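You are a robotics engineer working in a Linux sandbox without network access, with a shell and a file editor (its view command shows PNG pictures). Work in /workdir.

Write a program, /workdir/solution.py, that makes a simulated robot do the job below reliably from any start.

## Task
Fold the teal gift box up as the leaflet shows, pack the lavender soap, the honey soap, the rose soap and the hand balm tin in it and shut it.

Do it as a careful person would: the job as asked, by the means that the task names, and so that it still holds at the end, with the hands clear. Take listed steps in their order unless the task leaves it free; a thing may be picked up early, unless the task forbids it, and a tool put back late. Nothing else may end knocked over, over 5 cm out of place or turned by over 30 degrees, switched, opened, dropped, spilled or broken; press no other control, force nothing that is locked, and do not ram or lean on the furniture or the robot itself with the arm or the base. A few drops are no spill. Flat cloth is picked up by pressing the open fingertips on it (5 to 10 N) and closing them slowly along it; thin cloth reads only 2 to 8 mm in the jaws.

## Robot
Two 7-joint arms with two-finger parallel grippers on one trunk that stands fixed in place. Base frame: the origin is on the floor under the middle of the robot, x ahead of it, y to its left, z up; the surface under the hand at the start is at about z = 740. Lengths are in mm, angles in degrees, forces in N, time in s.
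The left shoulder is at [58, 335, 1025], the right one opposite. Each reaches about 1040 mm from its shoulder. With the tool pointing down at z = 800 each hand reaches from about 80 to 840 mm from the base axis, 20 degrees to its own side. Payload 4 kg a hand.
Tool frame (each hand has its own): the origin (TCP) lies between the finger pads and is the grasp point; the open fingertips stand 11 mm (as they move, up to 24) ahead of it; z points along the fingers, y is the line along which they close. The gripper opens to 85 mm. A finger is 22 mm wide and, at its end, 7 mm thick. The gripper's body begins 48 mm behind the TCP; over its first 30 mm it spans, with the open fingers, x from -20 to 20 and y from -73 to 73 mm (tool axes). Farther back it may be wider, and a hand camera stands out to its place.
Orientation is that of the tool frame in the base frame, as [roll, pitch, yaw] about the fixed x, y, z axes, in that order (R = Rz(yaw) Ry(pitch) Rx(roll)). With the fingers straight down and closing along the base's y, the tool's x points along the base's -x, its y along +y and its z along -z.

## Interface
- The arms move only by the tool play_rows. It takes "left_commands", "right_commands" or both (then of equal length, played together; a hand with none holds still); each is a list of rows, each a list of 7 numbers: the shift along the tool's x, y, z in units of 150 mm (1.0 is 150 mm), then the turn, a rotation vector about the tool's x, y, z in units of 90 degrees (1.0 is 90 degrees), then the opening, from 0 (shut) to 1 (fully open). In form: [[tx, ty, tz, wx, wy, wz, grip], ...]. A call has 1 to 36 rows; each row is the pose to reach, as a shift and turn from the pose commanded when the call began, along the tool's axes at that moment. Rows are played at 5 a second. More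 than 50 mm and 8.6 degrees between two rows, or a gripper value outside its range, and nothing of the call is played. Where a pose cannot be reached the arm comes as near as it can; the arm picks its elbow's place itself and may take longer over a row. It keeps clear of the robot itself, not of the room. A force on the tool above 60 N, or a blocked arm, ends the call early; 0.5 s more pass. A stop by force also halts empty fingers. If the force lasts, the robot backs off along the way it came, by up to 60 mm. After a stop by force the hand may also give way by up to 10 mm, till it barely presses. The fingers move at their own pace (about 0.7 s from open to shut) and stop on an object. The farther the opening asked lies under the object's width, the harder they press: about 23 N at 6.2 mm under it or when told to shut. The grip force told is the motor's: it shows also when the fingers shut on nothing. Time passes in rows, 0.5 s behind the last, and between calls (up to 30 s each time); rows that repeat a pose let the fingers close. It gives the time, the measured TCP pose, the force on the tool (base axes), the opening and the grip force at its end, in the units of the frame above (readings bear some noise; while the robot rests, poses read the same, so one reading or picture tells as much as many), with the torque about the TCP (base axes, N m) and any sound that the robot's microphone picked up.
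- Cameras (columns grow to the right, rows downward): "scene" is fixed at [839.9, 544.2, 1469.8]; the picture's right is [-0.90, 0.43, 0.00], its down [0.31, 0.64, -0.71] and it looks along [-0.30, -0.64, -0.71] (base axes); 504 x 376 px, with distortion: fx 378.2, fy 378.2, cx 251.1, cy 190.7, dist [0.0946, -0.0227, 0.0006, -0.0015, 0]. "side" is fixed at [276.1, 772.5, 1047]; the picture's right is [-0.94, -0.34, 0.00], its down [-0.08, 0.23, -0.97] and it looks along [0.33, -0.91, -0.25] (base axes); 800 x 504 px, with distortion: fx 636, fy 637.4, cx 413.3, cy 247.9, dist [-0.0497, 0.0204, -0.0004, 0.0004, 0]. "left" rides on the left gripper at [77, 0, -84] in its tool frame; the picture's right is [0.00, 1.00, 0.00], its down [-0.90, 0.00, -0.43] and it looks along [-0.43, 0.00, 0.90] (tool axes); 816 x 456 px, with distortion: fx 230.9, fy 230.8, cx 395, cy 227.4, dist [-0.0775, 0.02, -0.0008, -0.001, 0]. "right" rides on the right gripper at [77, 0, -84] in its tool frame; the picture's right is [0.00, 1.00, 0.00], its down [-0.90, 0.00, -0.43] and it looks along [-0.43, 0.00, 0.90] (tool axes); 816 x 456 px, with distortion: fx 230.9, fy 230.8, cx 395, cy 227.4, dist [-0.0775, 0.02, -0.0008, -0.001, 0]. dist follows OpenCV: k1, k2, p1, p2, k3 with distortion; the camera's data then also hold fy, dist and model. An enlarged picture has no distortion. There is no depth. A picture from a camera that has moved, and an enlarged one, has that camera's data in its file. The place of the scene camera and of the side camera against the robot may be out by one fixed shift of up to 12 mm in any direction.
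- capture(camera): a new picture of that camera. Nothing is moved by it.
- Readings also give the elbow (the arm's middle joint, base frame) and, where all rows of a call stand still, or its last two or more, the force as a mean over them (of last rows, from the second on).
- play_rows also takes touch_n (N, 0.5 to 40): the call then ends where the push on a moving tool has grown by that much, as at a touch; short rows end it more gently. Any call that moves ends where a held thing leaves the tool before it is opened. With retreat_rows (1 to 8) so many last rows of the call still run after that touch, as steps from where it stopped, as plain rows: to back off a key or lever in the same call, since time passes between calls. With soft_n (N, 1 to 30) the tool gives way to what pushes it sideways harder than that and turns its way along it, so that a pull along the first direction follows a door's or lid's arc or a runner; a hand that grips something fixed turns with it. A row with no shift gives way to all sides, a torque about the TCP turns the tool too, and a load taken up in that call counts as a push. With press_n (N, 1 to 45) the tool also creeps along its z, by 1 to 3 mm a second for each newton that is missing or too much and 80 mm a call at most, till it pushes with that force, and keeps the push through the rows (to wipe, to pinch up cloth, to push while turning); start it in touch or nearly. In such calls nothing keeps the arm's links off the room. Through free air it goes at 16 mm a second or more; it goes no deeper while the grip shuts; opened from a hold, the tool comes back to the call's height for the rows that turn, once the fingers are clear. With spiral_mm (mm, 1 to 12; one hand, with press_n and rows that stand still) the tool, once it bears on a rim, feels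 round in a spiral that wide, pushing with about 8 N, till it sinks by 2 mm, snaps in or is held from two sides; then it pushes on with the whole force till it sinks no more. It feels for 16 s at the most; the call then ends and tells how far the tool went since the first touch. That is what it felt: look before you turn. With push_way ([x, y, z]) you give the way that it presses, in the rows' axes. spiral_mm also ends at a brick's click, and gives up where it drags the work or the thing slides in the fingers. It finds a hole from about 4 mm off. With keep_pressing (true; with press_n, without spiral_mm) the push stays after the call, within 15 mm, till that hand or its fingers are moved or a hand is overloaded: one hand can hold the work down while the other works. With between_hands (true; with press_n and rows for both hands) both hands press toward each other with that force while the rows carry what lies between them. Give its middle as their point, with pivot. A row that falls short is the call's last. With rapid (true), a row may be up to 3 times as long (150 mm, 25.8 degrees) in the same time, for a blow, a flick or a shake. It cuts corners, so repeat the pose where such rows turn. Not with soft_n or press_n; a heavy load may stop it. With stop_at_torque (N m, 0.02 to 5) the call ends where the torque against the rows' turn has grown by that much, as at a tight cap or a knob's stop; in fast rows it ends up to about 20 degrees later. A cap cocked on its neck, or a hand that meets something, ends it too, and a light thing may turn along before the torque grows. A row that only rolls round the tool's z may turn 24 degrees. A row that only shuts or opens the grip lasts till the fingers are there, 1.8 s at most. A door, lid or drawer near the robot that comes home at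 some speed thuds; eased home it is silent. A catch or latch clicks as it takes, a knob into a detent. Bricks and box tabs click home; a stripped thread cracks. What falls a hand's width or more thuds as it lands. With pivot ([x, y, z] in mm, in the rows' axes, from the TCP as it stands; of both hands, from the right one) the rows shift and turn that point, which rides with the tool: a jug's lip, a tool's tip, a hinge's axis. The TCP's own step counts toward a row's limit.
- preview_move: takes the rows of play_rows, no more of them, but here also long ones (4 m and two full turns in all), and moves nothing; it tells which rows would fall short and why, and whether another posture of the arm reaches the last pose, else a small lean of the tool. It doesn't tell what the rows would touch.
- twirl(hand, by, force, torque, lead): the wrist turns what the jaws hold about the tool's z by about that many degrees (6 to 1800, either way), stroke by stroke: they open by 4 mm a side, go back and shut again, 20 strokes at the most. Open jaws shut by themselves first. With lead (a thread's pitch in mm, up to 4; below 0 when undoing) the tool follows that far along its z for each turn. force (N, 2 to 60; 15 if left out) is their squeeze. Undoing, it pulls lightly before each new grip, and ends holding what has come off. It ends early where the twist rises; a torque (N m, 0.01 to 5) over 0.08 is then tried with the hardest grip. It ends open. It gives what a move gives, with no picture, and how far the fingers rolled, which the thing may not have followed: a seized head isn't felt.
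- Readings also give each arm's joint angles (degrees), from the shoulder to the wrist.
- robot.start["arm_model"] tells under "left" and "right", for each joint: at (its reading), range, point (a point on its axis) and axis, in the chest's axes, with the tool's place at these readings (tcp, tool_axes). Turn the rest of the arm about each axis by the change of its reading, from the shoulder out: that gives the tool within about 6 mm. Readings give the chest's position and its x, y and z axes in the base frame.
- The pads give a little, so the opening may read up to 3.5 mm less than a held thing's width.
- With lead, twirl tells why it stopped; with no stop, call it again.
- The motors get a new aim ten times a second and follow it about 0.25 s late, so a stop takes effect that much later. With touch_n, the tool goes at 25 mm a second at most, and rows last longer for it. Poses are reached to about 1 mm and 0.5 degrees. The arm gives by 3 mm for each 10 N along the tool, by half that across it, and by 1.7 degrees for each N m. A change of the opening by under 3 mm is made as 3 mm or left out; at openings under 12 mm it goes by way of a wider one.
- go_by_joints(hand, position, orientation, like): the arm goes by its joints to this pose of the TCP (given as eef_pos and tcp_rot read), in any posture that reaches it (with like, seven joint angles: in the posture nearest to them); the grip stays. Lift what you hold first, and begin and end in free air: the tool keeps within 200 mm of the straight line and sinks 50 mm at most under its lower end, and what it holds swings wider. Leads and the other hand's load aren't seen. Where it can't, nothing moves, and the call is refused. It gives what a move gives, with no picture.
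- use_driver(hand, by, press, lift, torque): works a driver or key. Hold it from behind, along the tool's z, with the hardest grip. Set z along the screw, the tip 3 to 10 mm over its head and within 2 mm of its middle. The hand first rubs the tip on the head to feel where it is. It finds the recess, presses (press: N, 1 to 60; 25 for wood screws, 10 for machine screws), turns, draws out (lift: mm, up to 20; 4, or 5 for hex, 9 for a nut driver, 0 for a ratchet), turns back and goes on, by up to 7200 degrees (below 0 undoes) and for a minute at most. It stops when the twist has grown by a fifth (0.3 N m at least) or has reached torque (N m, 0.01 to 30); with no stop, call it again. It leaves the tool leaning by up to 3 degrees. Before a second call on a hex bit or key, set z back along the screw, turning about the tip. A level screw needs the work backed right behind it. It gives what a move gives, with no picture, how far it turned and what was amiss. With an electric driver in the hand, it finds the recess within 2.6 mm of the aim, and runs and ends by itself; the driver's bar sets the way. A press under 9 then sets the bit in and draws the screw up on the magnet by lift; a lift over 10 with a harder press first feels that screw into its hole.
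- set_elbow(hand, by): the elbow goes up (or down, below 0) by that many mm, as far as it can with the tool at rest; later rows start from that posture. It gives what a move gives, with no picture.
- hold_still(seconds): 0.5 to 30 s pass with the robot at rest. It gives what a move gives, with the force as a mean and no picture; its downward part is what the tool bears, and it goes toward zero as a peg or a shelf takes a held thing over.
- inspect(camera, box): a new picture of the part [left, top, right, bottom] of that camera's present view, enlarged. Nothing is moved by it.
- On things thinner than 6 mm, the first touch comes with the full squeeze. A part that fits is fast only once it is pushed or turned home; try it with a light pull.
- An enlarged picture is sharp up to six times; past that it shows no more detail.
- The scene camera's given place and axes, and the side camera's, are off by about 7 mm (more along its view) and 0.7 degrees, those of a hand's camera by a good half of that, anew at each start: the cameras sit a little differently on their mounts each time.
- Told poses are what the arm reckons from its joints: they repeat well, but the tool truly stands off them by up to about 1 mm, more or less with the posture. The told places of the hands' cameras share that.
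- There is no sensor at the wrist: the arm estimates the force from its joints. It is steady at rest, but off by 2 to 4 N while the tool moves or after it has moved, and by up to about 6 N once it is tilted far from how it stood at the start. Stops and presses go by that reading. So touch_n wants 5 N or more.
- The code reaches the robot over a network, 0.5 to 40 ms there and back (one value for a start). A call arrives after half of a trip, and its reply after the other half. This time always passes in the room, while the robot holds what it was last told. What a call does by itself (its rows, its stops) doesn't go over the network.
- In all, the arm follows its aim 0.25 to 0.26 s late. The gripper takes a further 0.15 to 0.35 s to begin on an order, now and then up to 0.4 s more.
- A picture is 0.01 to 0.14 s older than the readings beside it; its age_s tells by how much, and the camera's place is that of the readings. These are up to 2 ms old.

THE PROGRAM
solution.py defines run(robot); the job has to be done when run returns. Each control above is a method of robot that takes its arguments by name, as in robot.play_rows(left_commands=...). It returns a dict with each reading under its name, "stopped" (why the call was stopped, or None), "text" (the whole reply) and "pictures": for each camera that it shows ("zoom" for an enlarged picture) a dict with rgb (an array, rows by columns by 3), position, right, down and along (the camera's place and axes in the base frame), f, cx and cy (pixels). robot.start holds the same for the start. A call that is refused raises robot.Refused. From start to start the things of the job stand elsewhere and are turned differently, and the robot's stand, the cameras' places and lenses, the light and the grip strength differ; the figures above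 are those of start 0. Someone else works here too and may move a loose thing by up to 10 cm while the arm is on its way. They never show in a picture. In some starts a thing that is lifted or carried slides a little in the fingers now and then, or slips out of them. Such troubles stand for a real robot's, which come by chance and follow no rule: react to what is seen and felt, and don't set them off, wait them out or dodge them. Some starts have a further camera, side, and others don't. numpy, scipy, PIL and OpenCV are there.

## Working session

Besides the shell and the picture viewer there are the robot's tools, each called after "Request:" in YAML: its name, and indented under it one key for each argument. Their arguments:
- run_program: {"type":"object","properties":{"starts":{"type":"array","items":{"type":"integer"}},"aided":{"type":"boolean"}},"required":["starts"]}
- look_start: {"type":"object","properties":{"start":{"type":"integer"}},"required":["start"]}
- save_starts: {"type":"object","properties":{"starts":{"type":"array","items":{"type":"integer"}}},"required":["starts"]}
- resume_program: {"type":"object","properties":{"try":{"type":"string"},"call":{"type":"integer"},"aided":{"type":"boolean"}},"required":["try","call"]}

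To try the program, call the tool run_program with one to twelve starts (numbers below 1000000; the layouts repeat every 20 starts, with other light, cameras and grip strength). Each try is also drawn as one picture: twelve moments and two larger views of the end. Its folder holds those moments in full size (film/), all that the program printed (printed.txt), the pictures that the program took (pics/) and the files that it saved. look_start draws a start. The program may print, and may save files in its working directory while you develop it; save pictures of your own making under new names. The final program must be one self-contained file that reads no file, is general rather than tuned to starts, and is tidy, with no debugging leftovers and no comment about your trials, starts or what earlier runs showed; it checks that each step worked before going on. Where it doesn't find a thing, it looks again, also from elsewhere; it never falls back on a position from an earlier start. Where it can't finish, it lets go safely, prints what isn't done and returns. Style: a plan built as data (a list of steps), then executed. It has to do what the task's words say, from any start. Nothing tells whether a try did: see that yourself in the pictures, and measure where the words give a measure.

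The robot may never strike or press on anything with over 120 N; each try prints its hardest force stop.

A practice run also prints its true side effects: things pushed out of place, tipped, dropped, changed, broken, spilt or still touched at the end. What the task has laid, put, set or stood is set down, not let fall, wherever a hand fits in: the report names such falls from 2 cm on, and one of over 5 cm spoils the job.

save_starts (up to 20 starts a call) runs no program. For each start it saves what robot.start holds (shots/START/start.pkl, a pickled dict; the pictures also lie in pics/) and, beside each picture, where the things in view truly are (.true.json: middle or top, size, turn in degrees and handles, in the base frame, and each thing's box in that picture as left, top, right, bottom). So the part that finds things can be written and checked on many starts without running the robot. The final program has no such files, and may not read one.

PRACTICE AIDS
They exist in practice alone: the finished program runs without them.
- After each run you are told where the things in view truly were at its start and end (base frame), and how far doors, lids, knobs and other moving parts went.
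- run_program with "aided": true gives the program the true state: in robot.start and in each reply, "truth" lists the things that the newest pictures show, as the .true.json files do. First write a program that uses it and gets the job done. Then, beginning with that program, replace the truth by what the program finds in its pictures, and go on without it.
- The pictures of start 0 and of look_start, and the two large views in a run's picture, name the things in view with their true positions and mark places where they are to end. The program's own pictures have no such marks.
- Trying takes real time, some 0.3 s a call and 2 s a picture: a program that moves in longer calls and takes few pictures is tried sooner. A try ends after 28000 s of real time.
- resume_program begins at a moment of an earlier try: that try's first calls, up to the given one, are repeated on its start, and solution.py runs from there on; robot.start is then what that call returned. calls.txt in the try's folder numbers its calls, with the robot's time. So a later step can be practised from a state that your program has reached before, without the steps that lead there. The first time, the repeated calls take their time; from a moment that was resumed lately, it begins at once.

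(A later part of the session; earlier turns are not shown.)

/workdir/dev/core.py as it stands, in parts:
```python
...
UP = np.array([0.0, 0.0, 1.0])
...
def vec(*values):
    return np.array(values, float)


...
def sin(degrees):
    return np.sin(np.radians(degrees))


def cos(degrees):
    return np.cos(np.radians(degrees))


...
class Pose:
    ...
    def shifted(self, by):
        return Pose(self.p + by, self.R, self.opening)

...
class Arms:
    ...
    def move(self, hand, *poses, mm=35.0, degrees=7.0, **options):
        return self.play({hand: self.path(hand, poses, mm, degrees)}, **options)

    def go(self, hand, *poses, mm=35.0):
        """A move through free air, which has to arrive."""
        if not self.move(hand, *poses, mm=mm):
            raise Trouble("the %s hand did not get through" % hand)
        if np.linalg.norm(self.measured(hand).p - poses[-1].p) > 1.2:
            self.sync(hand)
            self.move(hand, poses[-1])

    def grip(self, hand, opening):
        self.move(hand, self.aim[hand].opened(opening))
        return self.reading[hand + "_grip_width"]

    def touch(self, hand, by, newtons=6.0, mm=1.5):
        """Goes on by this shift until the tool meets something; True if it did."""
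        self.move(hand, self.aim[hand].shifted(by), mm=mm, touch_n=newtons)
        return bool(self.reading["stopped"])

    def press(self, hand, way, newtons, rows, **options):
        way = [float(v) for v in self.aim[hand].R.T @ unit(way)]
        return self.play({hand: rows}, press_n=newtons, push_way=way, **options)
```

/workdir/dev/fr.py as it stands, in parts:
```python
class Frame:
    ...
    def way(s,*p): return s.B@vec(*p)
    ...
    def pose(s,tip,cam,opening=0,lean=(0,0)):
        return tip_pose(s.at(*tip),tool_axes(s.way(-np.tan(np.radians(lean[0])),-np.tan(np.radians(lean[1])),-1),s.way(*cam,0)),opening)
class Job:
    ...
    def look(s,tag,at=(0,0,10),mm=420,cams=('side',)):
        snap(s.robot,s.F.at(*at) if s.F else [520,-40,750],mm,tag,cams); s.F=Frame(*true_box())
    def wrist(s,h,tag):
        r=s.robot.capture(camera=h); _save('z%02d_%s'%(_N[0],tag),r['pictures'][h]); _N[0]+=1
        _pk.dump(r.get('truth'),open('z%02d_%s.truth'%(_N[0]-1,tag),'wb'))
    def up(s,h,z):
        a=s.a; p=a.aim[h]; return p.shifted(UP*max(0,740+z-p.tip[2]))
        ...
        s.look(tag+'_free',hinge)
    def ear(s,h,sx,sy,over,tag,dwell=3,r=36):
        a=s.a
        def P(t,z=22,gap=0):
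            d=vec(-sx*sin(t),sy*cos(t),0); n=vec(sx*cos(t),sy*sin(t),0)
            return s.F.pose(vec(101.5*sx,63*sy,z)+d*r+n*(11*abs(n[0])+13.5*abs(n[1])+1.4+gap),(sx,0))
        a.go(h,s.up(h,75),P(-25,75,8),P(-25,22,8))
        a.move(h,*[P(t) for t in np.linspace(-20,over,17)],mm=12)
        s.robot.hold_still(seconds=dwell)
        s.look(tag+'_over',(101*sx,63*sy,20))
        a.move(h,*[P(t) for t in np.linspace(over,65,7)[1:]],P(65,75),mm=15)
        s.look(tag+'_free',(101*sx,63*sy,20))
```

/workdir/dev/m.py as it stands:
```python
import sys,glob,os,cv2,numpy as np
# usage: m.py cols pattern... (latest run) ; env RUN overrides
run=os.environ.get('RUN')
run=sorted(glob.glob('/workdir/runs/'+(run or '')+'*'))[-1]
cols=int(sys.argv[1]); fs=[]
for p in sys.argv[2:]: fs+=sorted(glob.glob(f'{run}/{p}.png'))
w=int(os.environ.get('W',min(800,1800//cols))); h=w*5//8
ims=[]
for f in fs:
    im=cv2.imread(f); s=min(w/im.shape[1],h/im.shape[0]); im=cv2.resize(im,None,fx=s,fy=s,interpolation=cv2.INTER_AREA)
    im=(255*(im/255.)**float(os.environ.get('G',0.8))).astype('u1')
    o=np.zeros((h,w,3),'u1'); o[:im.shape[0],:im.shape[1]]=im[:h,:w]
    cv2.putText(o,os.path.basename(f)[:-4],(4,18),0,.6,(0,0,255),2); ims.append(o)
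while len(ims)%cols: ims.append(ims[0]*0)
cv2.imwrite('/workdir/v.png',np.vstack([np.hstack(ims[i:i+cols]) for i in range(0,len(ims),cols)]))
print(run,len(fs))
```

View /workdir/v.png

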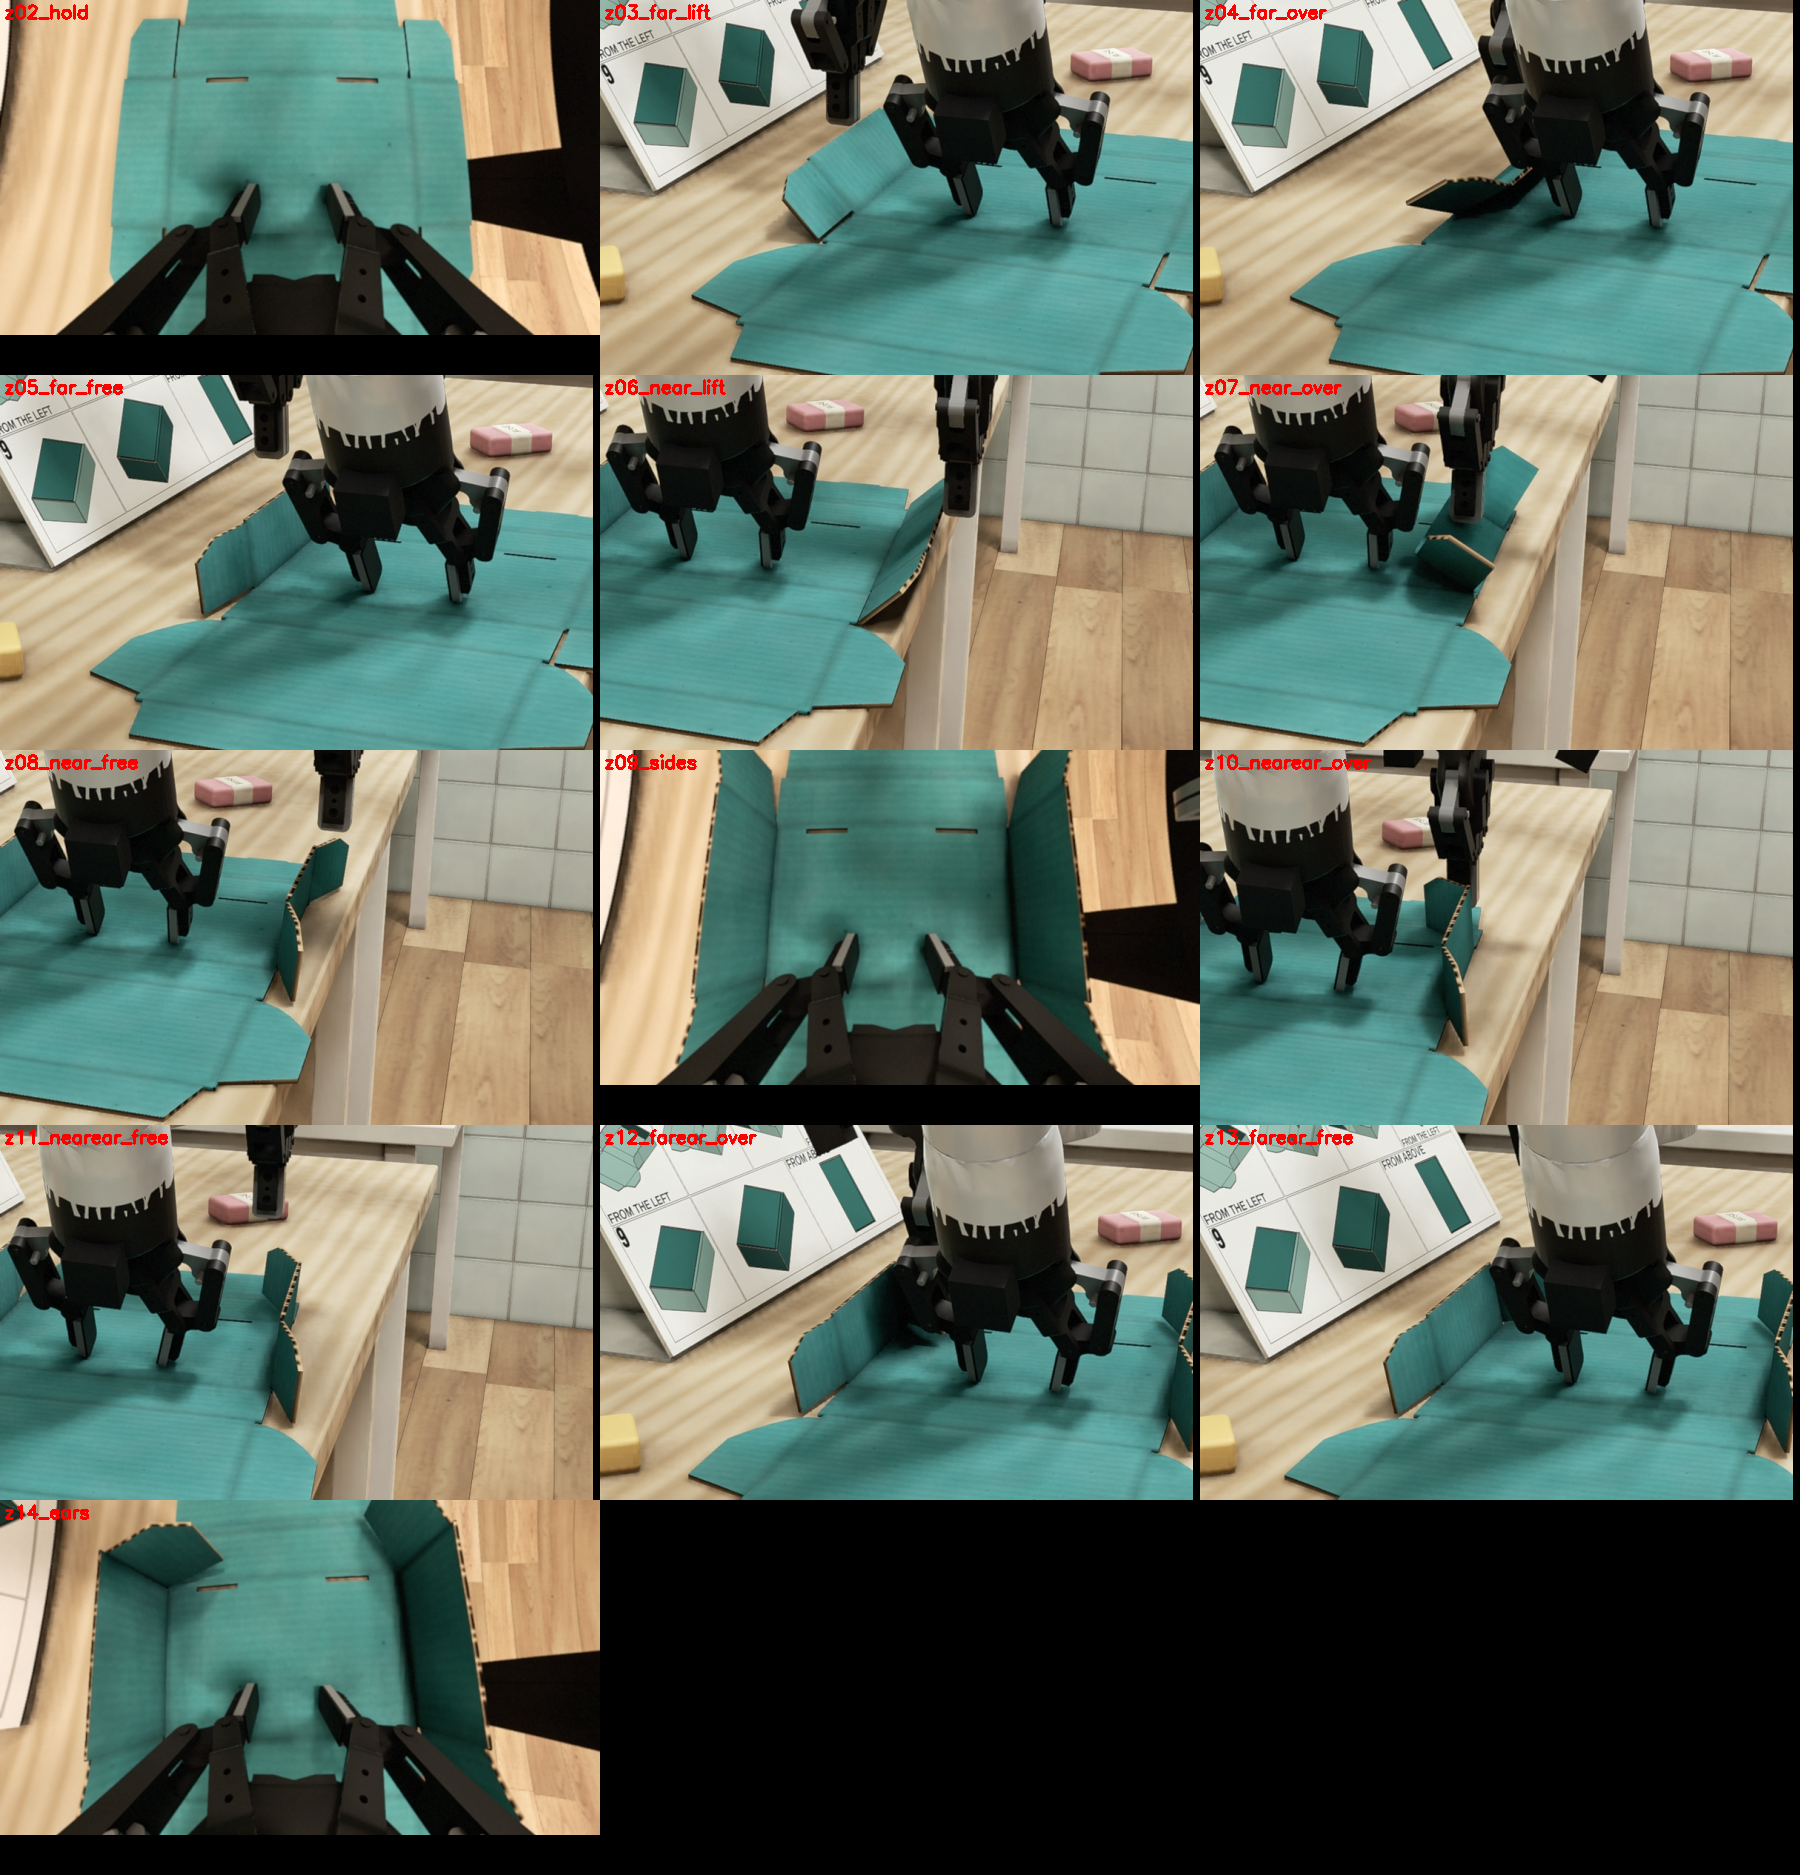

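```bash
cd /workdir && sed -n 30,45p runs/016_start0/calls.txt && python3 - <<'EOF'
s=open('dev/fr.py').read()
i=s.index("    def ear(s")
s=s[:i]+'''    def against(s,q,n,cam,lean=(0,0),opening=0,finger=None):
        """pose whose finger touches the plane through q with normal n (box frame)"""
        R=s.F.pose((0,0,0),cam,opening,lean).R; M=s.F.B.T@R
        if finger is None:
            V=np.array([(x,y*w,-z) for x in(-11,11) for y in(-1,1) for w,z in((7,0),(13.5,7))]); c=vec(0,0,0)
        else:
            sg=np.sign(M[:,1]@finger)
            V=np.array([(x,sg*w,-z) for x in(-11,11) for w,z in((-3.5,0),(3.5,0),(10,7))]); c=vec(0,sg*(opening/2+3.5),0)
        d=(-(V@M.T)@n).max()
        return s.F.pose(q+n*d-M@c,cam,opening,lean)
    def ear(s,h,sx,sy,over,tag,dwell=3,r=42,z=9,lean=14):
        a=s.a
        def P(t,z=z,gap=0,r=r):
            d=vec(-sx*sin(t),sy*cos(t),0); n=vec(sx*cos(t),sy*sin(t),0)
            return s.against(vec(101.5*sx,63*sy,z)+d*r+n*(1.4+gap),n,(sx,0),lean*n[:2])
        a.go(h,s.up(h,75),P(-25,75,8),P(-25,z,8))
        a.move(h,*[P(t) for t in np.linspace(-20,45,8)],mm=12)
        s.look(tag+'_45',(101*sx,63*sy,20))
        a.move(h,*[P(t) for t in np.linspace(55,over,10)],mm=12)
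        s.robot.hold_still(seconds=dwell)
        s.look(tag+'_over',(101*sx,63*sy,20))
        a.move(h,*[P(t) for t in np.linspace(over,65,7)[1:]],P(65,75),mm=15)
        s.look(tag+'_free',(101*sx,63*sy,20))
    @staticmethod
    def chain(t1,t2,r):
        d=lambda t: vec(0,-cos(t),sin(t)); t=t1+2*t2
        n=vec(0,-sin(t),-cos(t))
        return vec(0,-66.5,1.4)+48*d(t1)+7*d(t1+t2)+r*d(t)+1.4*n,n
    def front(s,h,n=12):
        a,F=s.a,s.F; C=(0,-110,30)
        P=lambda y,z: s.F.pose((0,y-11,z),(0,-1))
        a.go(h,s.up(h,90),P(-174,90),P(-174,7))
        a.touch(h,-UP*9,5,1)
        st=a.aim[h]; e0=s.chain(0,0,45)[0]
        arc=lambda t: F.B@(s.chain(0,t/2,45)[0]-e0)
        a.press(h,F.way(0,1,0),n,[st]*7+[st.shifted(arc(t)) for t in np.arange(3,45.1,3)])
        s.look('front_lift',C)
        st=a.aim[h]
        a.move(h,*[st.shifted(arc(t)-arc(45)) for t in (50,55)],mm=6)
        Q=lambda t1,t2,r: P(*s.chain(t1,t2,r)[0][1:])
        a.move(h,Q(0,45,31),mm=6)
        s.look('front_90',C)
        a.move(h,*[Q(t,45,31) for t in np.arange(6,48.1,6)],mm=8)
        s.look('front_45',C)
        a.move(h,*[Q(t,45,31) for t in np.arange(54,90.1,6)],mm=8)
        s.robot.hold_still(seconds=3)
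        s.look('front_up',C)
        a.move(h,*[Q(t,t2,31) for t,t2 in zip(np.linspace(85,45,6),np.linspace(42,18,6))],P(-130,90),mm=12)
        s.look('front_free',C)
'''
open('dev/fr.py','w').write(s)
EOF
cat > dev/t2.py <<'EOF'
def run(robot):
    J=Job(robot); a=J.a; a.aim['right'].opening=0
    J.look('s')
    J.ear('right',-1,-1,145,'nearear')
    J.ear('right',1,-1,145,'farear')
    J.wrist('left','ears')
    J.front('right')
    J.wrist('left','front')
EOF
cat dev/core.py dev/dbg.py dev/fr.py dev/t2.py > solution.py
```

```text
30 64.3 s play_rows
31 67.8 s hold_still
32 67.8 s inspect
33 70.4 s play_rows
34 70.4 s inspect
35 70.4 s capture
36 72.0 s play_rows
37 72.8 s play_rows
38 77.7 s play_rows
39 81.2 s hold_still
40 81.2 s inspect
41 84.4 s play_rows
42 84.4 s inspect
43 90.7 s play_rows
44 91.7 s play_rows
45 96.3 s play_rows
```

Request:
resume_program:
  try: "016_start0"
  call: 33
  aided: true

```text
start 0: the program ran to its end; ended at 130 s after 36 calls; force stops 0; side effects: gift box is still touched; picture: runs/017_start0/film.png
truly, at the start (base frame, mm): teal gift box middle [562.0, -71.0, 741.0], turned 8.0 degrees; lavender soap middle [534.0, 323.0, 750.0], turned 78.0 degrees; teal gift box inside top [561.0, -69.0, 743.0], turned 8.0 degrees; honey soap middle [711.0, 193.0, 750.0], turned 38.0 degrees; rose soap middle [530.0, -406.0, 750.0], turned -140.0 degrees; hand balm tin middle [633.0, -309.0, 749.0], turned 16.0 degrees; teal gift box lid flap middle [525.0, 184.0, 741.0], turned to 0.0 degrees (shut 90.0, open 0.0); teal gift box lid middle [537.0, 104.0, 741.0], turned to -0.0 degrees (shut 90.0, open 0.0); teal gift box left lid wing middle [423.0, 90.0, 741.0], turned to 0.0 degrees (shut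 90.0, open 0.0); teal gift box right lid wing middle [650.0, 123.0, 741.0], turned to 0.0 degrees (shut 90.0, open 0.0); teal gift box back wall middle [549.0, 19.0, 741.0], turned to -0.0 degrees (shut 90.0, open 0.0); teal gift box left back ear middle [425.0, 1.0, 741.0], turned to 0.0 degrees (shut 90.0, open 0.0); teal gift box left front ear middle [450.0, -180.0, 741.0], turned to -0.0 degrees (shut 90.0, open 0.0); teal gift box right back ear middle [673.0, 36.0, 741.0], turned to 0.0 degrees (shut 90.0, open 0.0); teal gift box inner wall middle [582.0, -214.0, 741.0], turned to -0.0 degrees (shut 90.0, open 0.0); teal gift box wall top middle [578.0, -188.0, 741.0], turned to -0.0 degrees (shut 90.0, open 0.0)
truly, at the end (base frame, mm): teal gift box middle [512.0, -45.0, 741.0], turned 1.0 degrees; lavender soap middle [534.0, 323.0, 750.0], turned 78.0 degrees; teal gift box inside top [512.0, -43.0, 743.0], turned 1.0 degrees; honey soap middle [711.0, 193.0, 750.0], turned 38.0 degrees; rose soap middle [530.0, -406.0, 750.0], turned -140.0 degrees; hand balm tin middle [633.0, -309.0, 749.0], turned 16.0 degrees; teal gift box back wall middle [511.0, 46.0, 742.0], turned to 0.1 degrees (shut 90.0, open 0.0); teal gift box inner wall middle [514.0, -143.0, 809.0], turned to 4.3 degrees (shut 90.0, open 0.0); teal gift box wall top middle [514.0, -142.0, 782.0], turned to 34.8 degrees (shut 90.0, open 0.0); teal gift box front wall middle [514.0, -127.0, 760.0], turned to 50.4 degrees (shut 90.0, open 0.0); teal gift box left side middle [408.0, -46.0, 765.0], turned to 83.0 degrees (shut 90.0, open 0.0); teal gift box right side middle [617.0, -43.0, 765.0], turned to 82.9 degrees (shut 90.0, open 0.0); teal gift box left back ear middle [398.0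, 42.0, 764.0], turned to -18.6 degrees (shut 90.0, open 0.0); teal gift box right back ear middle [621.0, 47.0, 765.0], turned to -11.3 degrees (shut 90.0, open 0.0); teal gift box left front ear middle [438.0, -113.0, 769.0], turned to 81.6 degrees (shut 90.0, open 0.0); teal gift box right front ear middle [589.0, -111.0, 769.0], turned to 81.5 degrees (shut 90.0, open 0.0)
truly, parts that move: teal gift box lid flap turns from 90 (shut) to 0 (open) degrees: 0 at the start, 0 to 0 on the way, 0 at the end; teal gift box lid turns from 90 (shut) to 0 (open) degrees: -0 at the start, -0.1 to -0 on the way, -0.1 at the end; teal gift box left lid wing turns from 90 (shut) to 0 (open) degrees: 0 at the start, 0 to 0 on the way, 0 at the end; teal gift box right lid wing turns from 90 (shut) to 0 (open) degrees: 0 at the start, 0 to 0 on the way, 0 at the end; teal gift box back wall turns from 90 (shut) to 0 (open) degrees: -0 at the start, -0 to 0.1 on the way, 0.1 at the end; teal gift box left back ear turns from 90 (shut) to 0 (open) degrees: 0 at the start, -42.9 to 0.1 on the way, -18.6 at the end; teal gift box left front ear turns from 90 (shut) to 0 (open) degrees: -0 at the start, -43 to 139.9 on the way, 81.6 at the end; teal gift box right back ear turns from 90 (shut) to 0 (open) degrees: 0 at the start, -27.9 to 0 on the way, -11.3 at the end
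.2] F[-2.4 2.7 34.2] w54 R[572.2 -85.2 771.0] F[0.5 -1.5 1.3] w0
z05_farear_over {'right front ear': 139.4, 'right side': 79.8, 'left side': 81.3, 'left back ear': -18.6, 'right back ear': -11.3} [512.0, -45.0, 741.0] 1.0 0
  t=103.8 l[509.5 -0.2 765.2] F[-2.6 3.2 34.9] w54 R[585.8 -144.1 837.3] F[-0.1 -2.6 1.3] w0
z06_farear_free {'right front ear': 79.0, 'left side': 81.3, 'right side': 79.8, 'left back ear': -18.6, 'right back ear': -11.3} [512.0, -45.0, 741.0] 1.0 0
  t=108.2 l[509.5 -0.2 765.2] F[-2.8 3.2 34.9] w54 R[514.5 -229.4 769.0] F[-0.6 -1.4 1.9] w0
  t=108.9 l[509.6 -0.2 765.4] F[-2.8 3.1 35.2] w54 R[515.9 -230.2 772.2] F[-0.8 -1.3 1.2] w0
  t=111.5 l[509.6 -0.2 765.4] F[-2.6 2.8 34.7] w54 R[515.7 -230.3 764.8] F[-1.4 -2.4 1.7] w0 |touch
  t=116.4 l[509.7 0.2 765.4] F[-2.7 3.8 35.0] w54 R[515.2 -214.8 799.6] F[-1.3 -12.2 4.0] w0
z08_front_lift {'inner wall': 11.4, 'wall top': 12.2, 'front wall': 9.1, 'left side': 81.3, 'right side': 79.8, 'left back ear': -18.6, 'right back ear': -11.3, 'left front ear': 79.1, 'right front ear': 79.0} [512.0, -45.0, 741.0] 1.0 0
  t=117.3 l[509.9 0.5 765.4] F[-2.7 3.6 34.8] w54 R[515.2 -206.9 806.6] F[-1.8 -10.4 6.2] w0
  t=119.1 l[509.9 0.5 765.4] F[-2.7 3.8 34.9] w54 R[515.0 -172.3 803.0] F[0.5 -6.3 2.9] w0
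z09_front_90 {'inner wall': 13.2, 'wall top': 69.0, 'front wall': 8.2, 'right front ear': 79.0, 'left front ear': 79.1, 'left side': 81.3, 'right side': 79.8, 'left back ear': -18.6, 'right back ear': -11.3} [512.0, -45.0, 741.0] 1.0 0
  t=121.2 l[509.9 0.5 765.4] F[-2.8 3.6 34.8] w54 R[513.9 -125.1 832.3] F[1.2 -4.5 3.1] w0
z10_front_45 {'inner wall': 8.4, 'wall top': 61.9, 'front wall': 62.7, 'right front ear': 82.1, 'left front ear': 82.7, 'left side': 79.4, 'right side': 78.2, 'left back ear': -18.6, 'right back ear': -11.3} [512.0, -45.0, 741.0] 1.0 0
  t=123.2 l[509.9 0.5 765.4] F[-2.4 3.8 34.6] w54 R[513.1 -84.5 826.3] F[-0.4 -11.7 12.3] w0
z11_front_up {'inner wall': 14.8, 'wall top': 64.1, 'front wall': 92.3, 'left front ear': 109.7, 'right front ear': 109.9, 'left side': 83.0, 'right side': 82.9, 'left back ear': -18.6, 'right back ear': -11.3} [512.0, -45.0, 741.0] 1.0 0
  t=130.0 l[509.9 0.6 765.4] F[-2.9 3.9 34.9] w54 R[514.3 -179.0 854.8] F[0.1 -0.5 1.2] w0
z12_front_free {'inner wall': 4.3, 'wall top': 34.8, 'front wall': 50.4, 'left side': 83.0, 'right side': 82.9, 'left back ear': -18.6, 'right back ear': -11.3, 'left front ear': 81.6, 'right front ear': 81.5} [512.0, -45.0, 741.0] 1.0 0
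```

```bash
cd /workdir; grep '^z' runs/017_start0/printed.txt | cut -c1-260 | head -8; python3 dev/m.py 3 'z0[1-9]*' 'z1*'
```

```text
z00_s {'left side': 84.4, 'left front ear': -18.6, 'right side': 83.2, 'left back ear': -18.6, 'right back ear': -11.3} [512.0, -45.0, 741.0] 1.0 0
z01_nearear_45 {'left front ear': 41.7, 'left side': 84.4, 'right side': 83.2, 'left back ear': -18.6, 'right back ear': -11.3} [512.0, -45.0, 741.0] 1.0 0
z02_nearear_over {'left front ear': 139.8, 'left side': 82.1, 'right side': 83.2, 'right back ear': -11.3, 'left back ear': -18.6} [512.0, -45.0, 741.0] 1.0 0
z03_nearear_free {'left front ear': 79.1, 'left side': 81.3, 'right side': 83.2, 'right back ear': -11.3, 'left back ear': -18.6} [512.0, -45.0, 741.0] 1.0 0
z04_farear_45 {'right front ear': 40.7, 'right side': 82.9, 'left side': 81.3, 'left back ear': -18.6, 'right back ear': -11.3} [512.0, -45.0, 741.0] 1.0 0
z05_farear_over {'right front ear': 139.4, 'right side': 79.8, 'left side': 81.3, 'left back ear': -18.6, 'right back ear': -11.3} [512.0, -45.0, 741.0] 1.0 0
z06_farear_free {'right front ear': 79.0, 'left side': 81.3, 'right side': 79.8, 'left back ear': -18.6, 'right back ear': -11.3} [512.0, -45.0, 741.0] 1.0 0
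z08_front_lift {'inner wall': 11.4, 'wall top': 12.2, 'front wall': 9.1, 'left side': 81.3, 'right side': 79.8, 'left back ear': -18.6, 'right back ear': -11.3, 'left front ear': 79.1, 'right front ear': 79.0} [512.0, -45.0, 741.0] 1.0 0
/workdir/runs/017_start0 13
```

View /workdir/v.png

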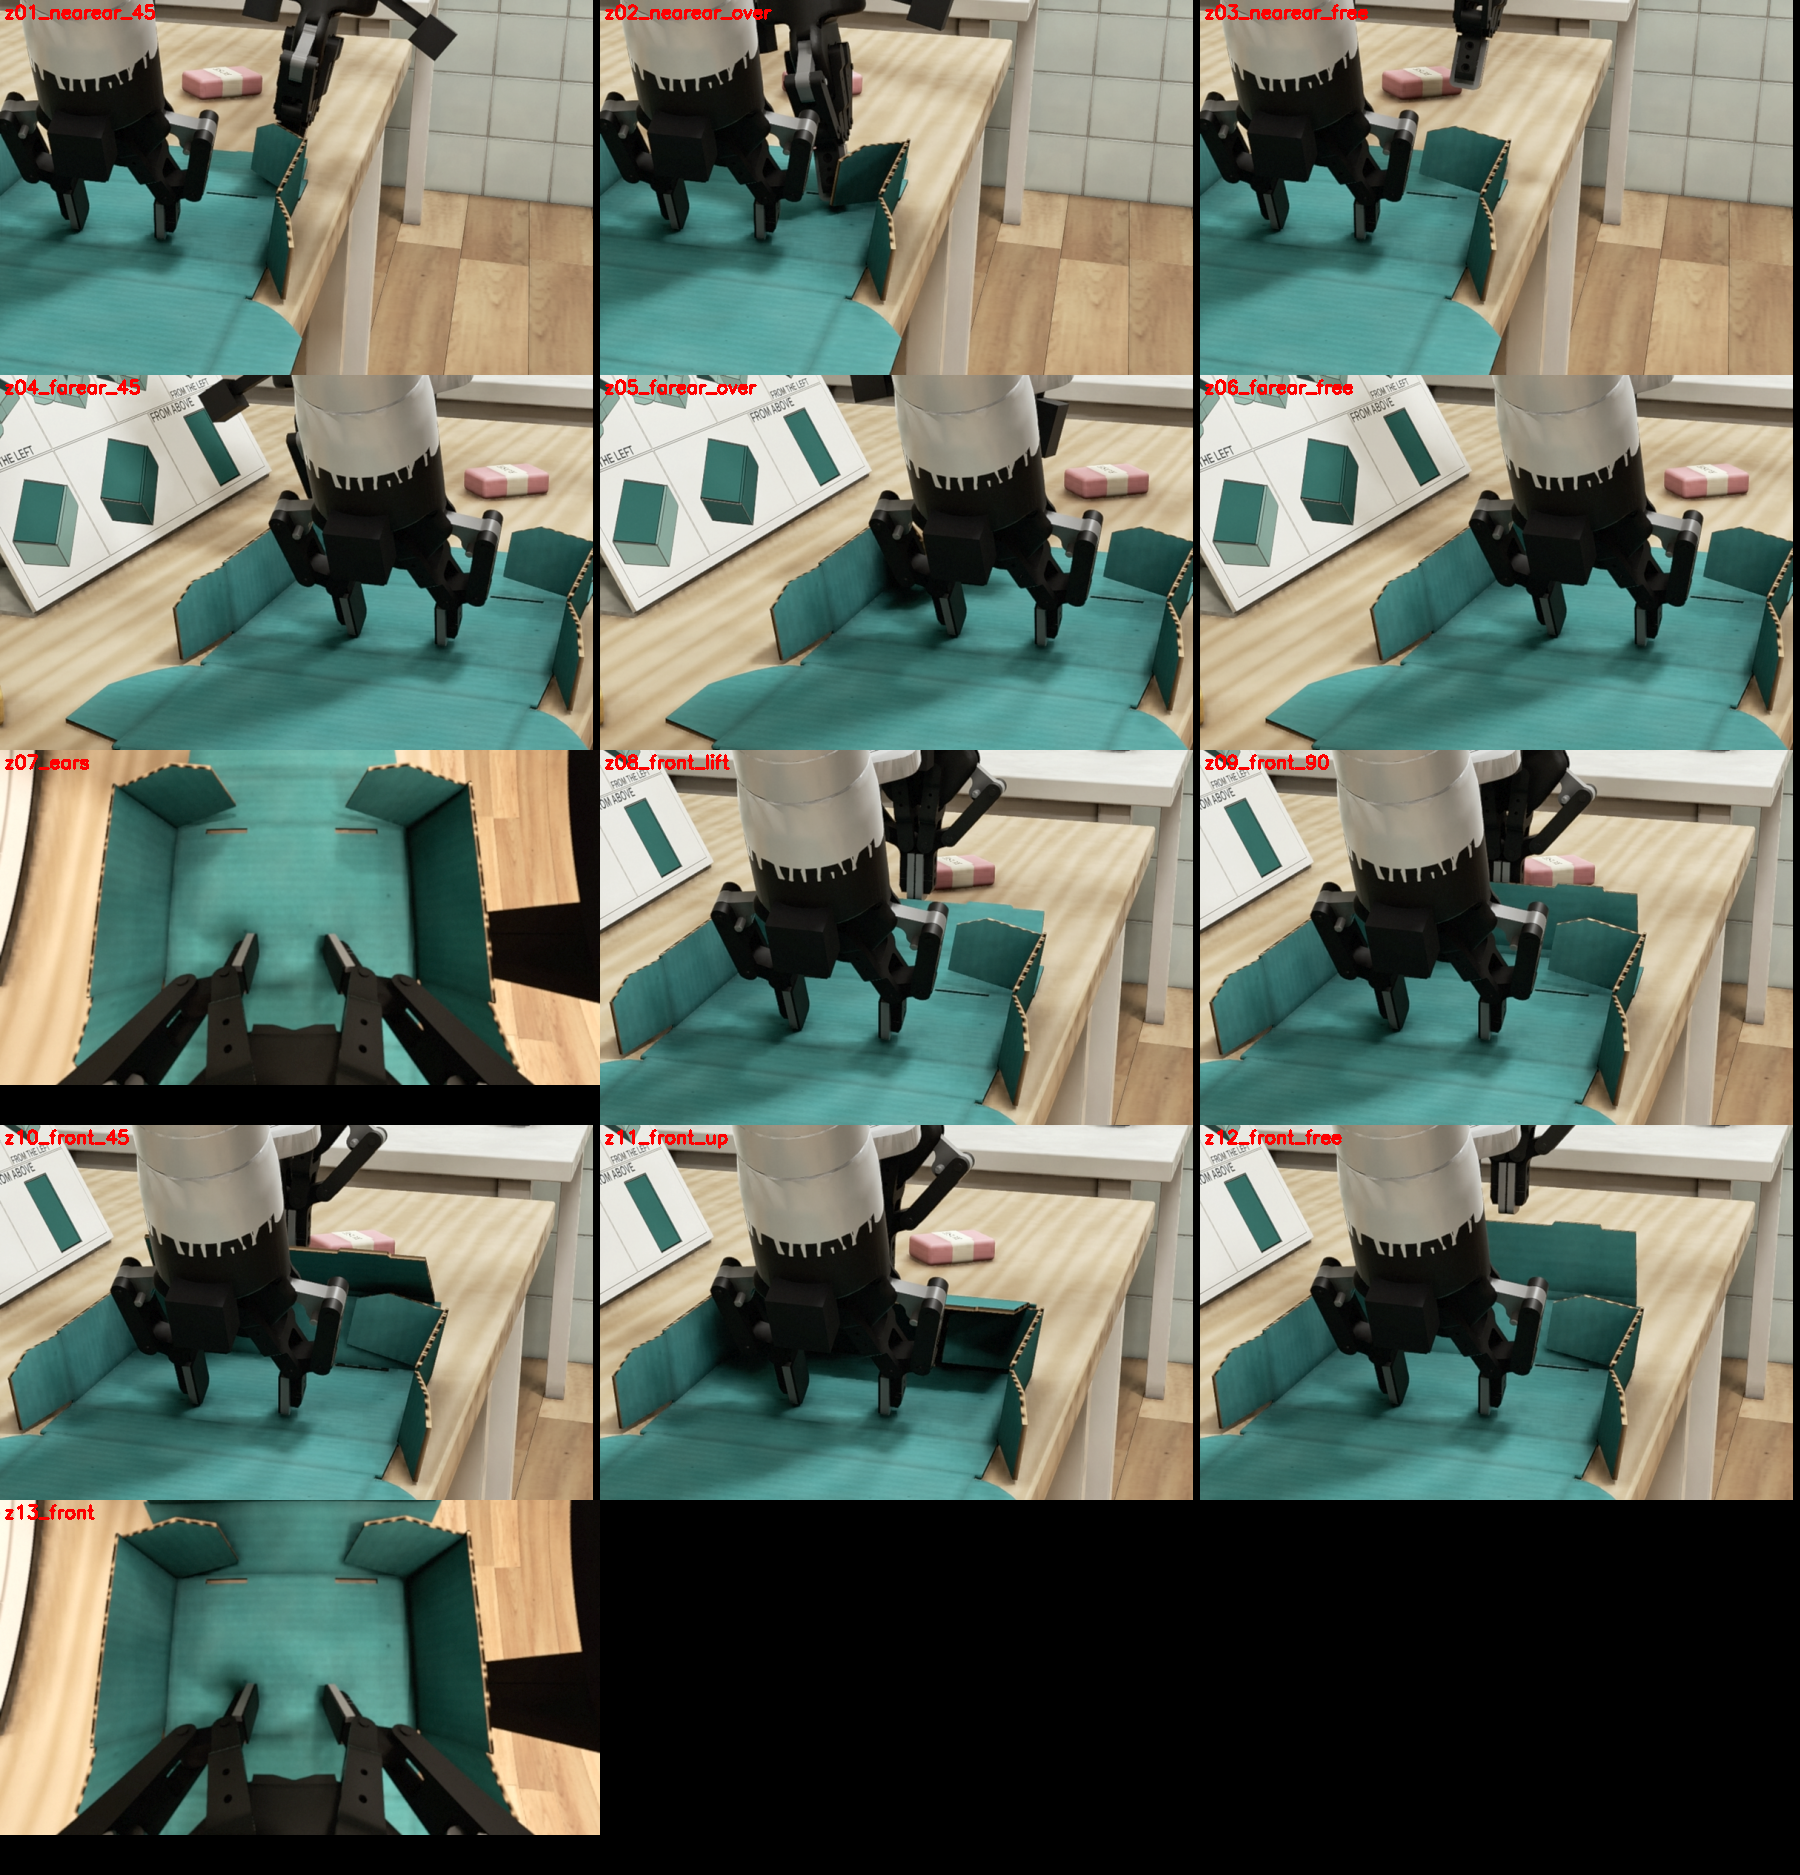

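```bash
cd /workdir && tail -4 runs/017_start0/calls.txt; cat >> dev/fr.py <<'EOF'
    def tuck(s,h,X=0):
        a=s.a; C=(0,-70,30)
        d=lambda t: vec(0,-cos(t),sin(t))
        def Q(t1,t2,t3,r,gap=0):
            t=t1+t2+t3; n=vec(0,-sin(t),-cos(t))
            q=vec(X,-66.5,1.4)+48*d(t1)+7*d(t1+t2)+r*d(t)+(1.4+gap)*n
            return s.against(q,n,(-1,0),(0,0),60,vec(0,1,0))
        p0=Q(45,30,4,28,10)
        a.go(h,s.up(h,110),p0.shifted(UP*40),p0)
        a.move(h,*[Q(t,35,4,28) for t in np.arange(50,90.1,5)],mm=8)
        s.look('tuck_up',C)
        a.move(h,*[Q(90,t,4,28) for t in np.arange(42,86.1,7.3)],mm=8)
        s.look('tuck_flat',C)
        def T(phi):
            r=np.interp(phi,[0,45,90],[26,28,38]); gap=np.interp(phi,[0,10,30],[26,22,0])
            yi=-59.5+r*cos(phi)+1.4*sin(phi); z=49.4-r*sin(phi)+1.4*cos(phi); yo=-68-gap
            return s.F.pose((X,(yi+yo)/2,z),(-1,0),yi-yo)
        for lo,hi in ((0,30),(30,55),(55,75),(75,90)):
            a.move(h,*[T(p) for p in np.arange(lo+5,hi+.1,5) for k in (0,1)],mm=8)
            s.look('tuck_%d'%hi,C); s.wrist('left','w')
        a.grip(h,0)
        s.look('tuck_shut',C)
        a.grip(h,40)
        s.look('tuck_open',C); s.wrist('left','w')
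EOF
cat > dev/t2.py <<'EOF'
def run(robot):
    J=Job(robot); a=J.a; a.aim['right'].opening=0
    J.look('s')
    J.tuck('right')
EOF
cat dev/core.py dev/dbg.py dev/fr.py dev/t2.py > solution.py
```

```text
66 126.7 s inspect
67 130.0 s play_rows
68 130.0 s inspect
69 130.0 s capture
```

Request:
resume_program:
  try: "017_start0"
  call: 67
  aided: true

```text
start 0: the program ran to its end; ended at 158 s after 25 calls; force stops 0; side effects: gift box is still touched; gift box inner is still touched; picture: runs/018_start0/film.png
truly, at the start (base frame, mm): teal gift box middle [562.0, -71.0, 741.0], turned 8.0 degrees; lavender soap middle [534.0, 323.0, 750.0], turned 78.0 degrees; teal gift box inside top [561.0, -69.0, 743.0], turned 8.0 degrees; honey soap middle [711.0, 193.0, 750.0], turned 38.0 degrees; rose soap middle [530.0, -406.0, 750.0], turned -140.0 degrees; hand balm tin middle [633.0, -309.0, 749.0], turned 16.0 degrees; teal gift box lid flap middle [525.0, 184.0, 741.0], turned to 0.0 degrees (shut 90.0, open 0.0); teal gift box lid middle [537.0, 104.0, 741.0], turned to -0.0 degrees (shut 90.0, open 0.0); teal gift box left lid wing middle [423.0, 90.0, 741.0], turned to 0.0 degrees (shut 90.0, open 0.0); teal gift box right lid wing middle [650.0, 123.0, 741.0], turned to 0.0 degrees (shut 90.0, open 0.0); teal gift box back wall middle [549.0, 19.0, 741.0], turned to -0.0 degrees (shut 90.0, open 0.0); teal gift box left back ear middle [425.0, 1.0, 741.0], turned to 0.0 degrees (shut 90.0, open 0.0); teal gift box left front ear middle [450.0, -180.0, 741.0], turned to -0.0 degrees (shut 90.0, open 0.0); teal gift box right back ear middle [673.0, 36.0, 741.0], turned to 0.0 degrees (shut 90.0, open 0.0); teal gift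 box inner wall middle [582.0, -214.0, 741.0], turned to -0.0 degrees (shut 90.0, open 0.0); teal gift box wall top middle [578.0, -188.0, 741.0], turned to -0.0 degrees (shut 90.0, open 0.0)
truly, at the end (base frame, mm): teal gift box middle [513.0, -45.0, 741.0], turned 1.0 degrees; lavender soap middle [534.0, 323.0, 750.0], turned 78.0 degrees; teal gift box inside top [513.0, -43.0, 743.0], turned 1.0 degrees; honey soap middle [711.0, 193.0, 750.0], turned 38.0 degrees; rose soap middle [530.0, -406.0, 750.0], turned -140.0 degrees; hand balm tin middle [633.0, -309.0, 749.0], turned 16.0 degrees; teal gift box wall top middle [514.0, -110.0, 790.0], turned to 91.4 degrees (shut 90.0, open 0.0); teal gift box inner wall middle [513.0, -90.0, 772.0], turned to 47.5 degrees (shut 90.0, open 0.0); teal gift box front wall middle [514.0, -112.0, 766.0], turned to 87.8 degrees (shut 90.0, open 0.0); teal gift box back wall middle [511.0, 46.0, 742.0], turned to 0.1 degrees (shut 90.0, open 0.0); teal gift box right front ear middle [586.0, -107.0, 766.0], turned to 89.5 degrees (shut 90.0, open 0.0); teal gift box left front ear middle [441.0, -109.0, 766.0], turned to 89.5 degrees (shut 90.0, open 0.0); teal gift box left side middle [411.0, -46.0, 766.0], turned to 90.0 degrees (shut 90.0, open 0.0); teal gift box right side middle [614.0, -43.0, 766.0], turned to 89.9 degrees (shut 90.0, open 0.0); teal gift box left back ear middle [401.0, 42.0, 765.0], turned to -18.6 degrees (shut 90.0, open 0.0); teal gift box right back ear middle [618.0, 46.0, 765.0], turned to -11.3 degrees (shut 90.0, open 0.0)
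truly, parts that move: teal gift box lid flap turns from 90 (shut) to 0 (open) degrees: 0 at the start, 0 to 0 on the way, 0 at the end; teal gift box lid turns from 90 (shut) to 0 (open) degrees: -0 at the start, -0.1 to -0 on the way, -0.1 at the end; teal gift box left lid wing turns from 90 (shut) to 0 (open) degrees: 0 at the start, 0 to 0 on the way, 0 at the end; teal gift box right lid wing turns from 90 (shut) to 0 (open) degrees: 0 at the start, 0 to 0 on the way, 0 at the end; teal gift box back wall turns from 90 (shut) to 0 (open) degrees: -0 at the start, -0 to 0.1 on the way, 0.1 at the end; teal gift box left back ear turns from 90 (shut) to 0 (open) degrees: 0 at the start, -18.6 to 0 on the way, -18.6 at the end; teal gift box left front ear turns from 90 (shut) to 0 (open) degrees: -0 at the start, -18.6 to 139.9 on the way, 89.5 at the end; teal gift box right back ear turns from 90 (shut) to 0 (open) degrees: 0 at the start, -11.3 to 0 on the way, -11.3 at the end
 42.5, 'front wall': 85.4, 'left front ear': 88.6, 'right front ear': 88.8, 'left side': 81.1, 'right side': 80.8, 'left back ear': -18.6, 'right back ear': -11.3} [513.0, -45.0, 741.0] 1.0 0
  t=144.3 l[509.8 0.2 765.2] F[-2.6 3.3 34.2] w54 R[514.0 -108.3 812.6] F[-2.0 -1.2 7.8] w61
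z02_tuck_flat {'wall top': 72.0, 'inner wall': 15.1, 'front wall': 90.8, 'right front ear': 98.2, 'left front ear': 98.2, 'left side': 86.1, 'right side': 86.1, 'left back ear': -18.6, 'right back ear': -11.3} [513.0, -45.0, 741.0] 1.0 0
  t=147.3 l[509.8 0.2 765.2] F[-3.0 3.9 35.1] w54 R[514.0 -96.1 802.6] F[-1.5 -3.2 8.2] w33
z03_tuck_30 {'wall top': 97.4, 'inner wall': 14.5, 'front wall': 90.3, 'right front ear': 91.6, 'left front ear': 92.1, 'left side': 90.3, 'right side': 90.2, 'left back ear': -18.6, 'right back ear': -11.3} [513.0, -45.0, 741.0] 1.0 0
  t=150.6 l[509.8 0.2 765.2] F[-2.8 3.6 34.4] w54 R[514.7 -98.8 792.2] F[-1.0 -0.5 7.5] w28
z05_tuck_55 {'wall top': 98.0, 'inner wall': 38.7, 'front wall': 90.5, 'right front ear': 90.0, 'left front ear': 90.0, 'left side': 90.3, 'right side': 90.3, 'left back ear': -18.6, 'right back ear': -11.3} [513.0, -45.0, 741.0] 1.0 0
  t=153.3 l[509.8 0.2 765.2] F[-2.6 3.6 34.2] w54 R[515.5 -102.5 786.1] F[-3.1 -2.3 14.2] w21
z07_tuck_75 {'wall top': 98.1, 'inner wall': 57.8, 'front wall': 90.5, 'right front ear': 90.0, 'left front ear': 90.0, 'left side': 90.3, 'right side': 90.3, 'left back ear': -18.6, 'right back ear': -11.3} [513.0, -45.0, 741.0] 1.0 0
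  t=155.1 l[509.8 0.1 765.2] F[-2.7 3.5 34.1] w54 R[515.2 -103.3 785.6] F[-2.6 1.5 20.9] w20
z09_tuck_90 {'wall top': 97.4, 'inner wall': 60.2, 'front wall': 89.6, 'right front ear': 89.6, 'left front ear': 89.6, 'left side': 90.3, 'right side': 90.3, 'left back ear': -18.6, 'right back ear': -11.3} [513.0, -45.0, 741.0] 1.0 0
  t=155.8 l[509.8 0.1 765.2] F[-2.6 3.5 34.0] w54 R[515.2 -103.5 785.6] F[-2.8 1.0 20.9] w20
z11_tuck_shut {'wall top': 97.4, 'inner wall': 60.6, 'front wall': 89.2, 'right front ear': 89.6, 'left front ear': 89.6, 'left side': 90.3, 'right side': 90.3, 'left back ear': -18.6, 'right back ear': -11.3} [513.0, -45.0, 741.0] 1.0 0
  t=158.0 l[509.8 0.1 765.2] F[-2.9 3.5 34.4] w54 R[514.5 -103.0 787.2] F[-1.8 -0.1 3.3] w40
z12_tuck_open {'wall top': 91.4, 'inner wall': 47.5, 'front wall': 87.8, 'right front ear': 89.5, 'left front ear': 89.5, 'left side': 90.0, 'right side': 89.9, 'left back ear': -18.6, 'right back ear': -11.3} [513.0, -45.0, 741.0] 1.0 0
```

```bash
cd /workdir; head -12 runs/018_start0/printed.txt | cut -c1-260; python3 dev/m.py 3 'z0[1-9]*' 'z1*'
```

```text
z00_s {'inner wall': 4.3, 'wall top': 34.8, 'front wall': 50.4, 'left side': 83.0, 'right side': 82.9, 'left back ear': -18.6, 'right back ear': -11.3, 'left front ear': 81.6, 'right front ear': 81.5} [512.0, -45.0, 741.0] 1.0 0
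  t=137.8 l[509.8 0.3 765.2] F[-2.7 3.7 34.6] w54 R[515.0 -204.8 864.8] F[0.4 -0.6 1.8] w60
  t=139.6 l[509.8 0.2 765.2] F[-2.7 3.8 34.6] w54 R[514.3 -207.7 823.8] F[0.3 -1.0 1.2] w60
  t=142.3 l[509.8 0.2 765.2] F[-2.9 3.6 34.5] w54 R[512.9 -126.5 838.7] F[-0.7 -3.2 2.3] w60
z01_tuck_up {'inner wall': 5.4, 'wall top': 42.5, 'front wall': 85.4, 'left front ear': 88.6, 'right front ear': 88.8, 'left side': 81.1, 'right side': 80.8, 'left back ear': -18.6, 'right back ear': -11.3} [513.0, -45.0, 741.0] 1.0 0
  t=144.3 l[509.8 0.2 765.2] F[-2.6 3.3 34.2] w54 R[514.0 -108.3 812.6] F[-2.0 -1.2 7.8] w61
z02_tuck_flat {'wall top': 72.0, 'inner wall': 15.1, 'front wall': 90.8, 'right front ear': 98.2, 'left front ear': 98.2, 'left side': 86.1, 'right side': 86.1, 'left back ear': -18.6, 'right back ear': -11.3} [513.0, -45.0, 741.0] 1.0 0
  t=147.3 l[509.8 0.2 765.2] F[-3.0 3.9 35.1] w54 R[514.0 -96.1 802.6] F[-1.5 -3.2 8.2] w33
z03_tuck_30 {'wall top': 97.4, 'inner wall': 14.5, 'front wall': 90.3, 'right front ear': 91.6, 'left front ear': 92.1, 'left side': 90.3, 'right side': 90.2, 'left back ear': -18.6, 'right back ear': -11.3} [513.0, -45.0, 741.0] 1.0 0
  t=150.6 l[509.8 0.2 765.2] F[-2.8 3.6 34.4] w54 R[514.7 -98.8 792.2] F[-1.0 -0.5 7.5] w28
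z05_tuck_55 {'wall top': 98.0, 'inner wall': 38.7, 'front wall': 90.5, 'right front ear': 90.0, 'left front ear': 90.0, 'left side': 90.3, 'right side': 90.3, 'left back ear': -18.6, 'right back ear': -11.3} [513.0, -45.0, 741.0] 1.0 0
  t=153.3 l[509.8 0.2 765.2] F[-2.6 3.6 34.2] w54 R[515.5 -102.5 786.1] F[-3.1 -2.3 14.2] w21
/workdir/runs/018_start0 13
```

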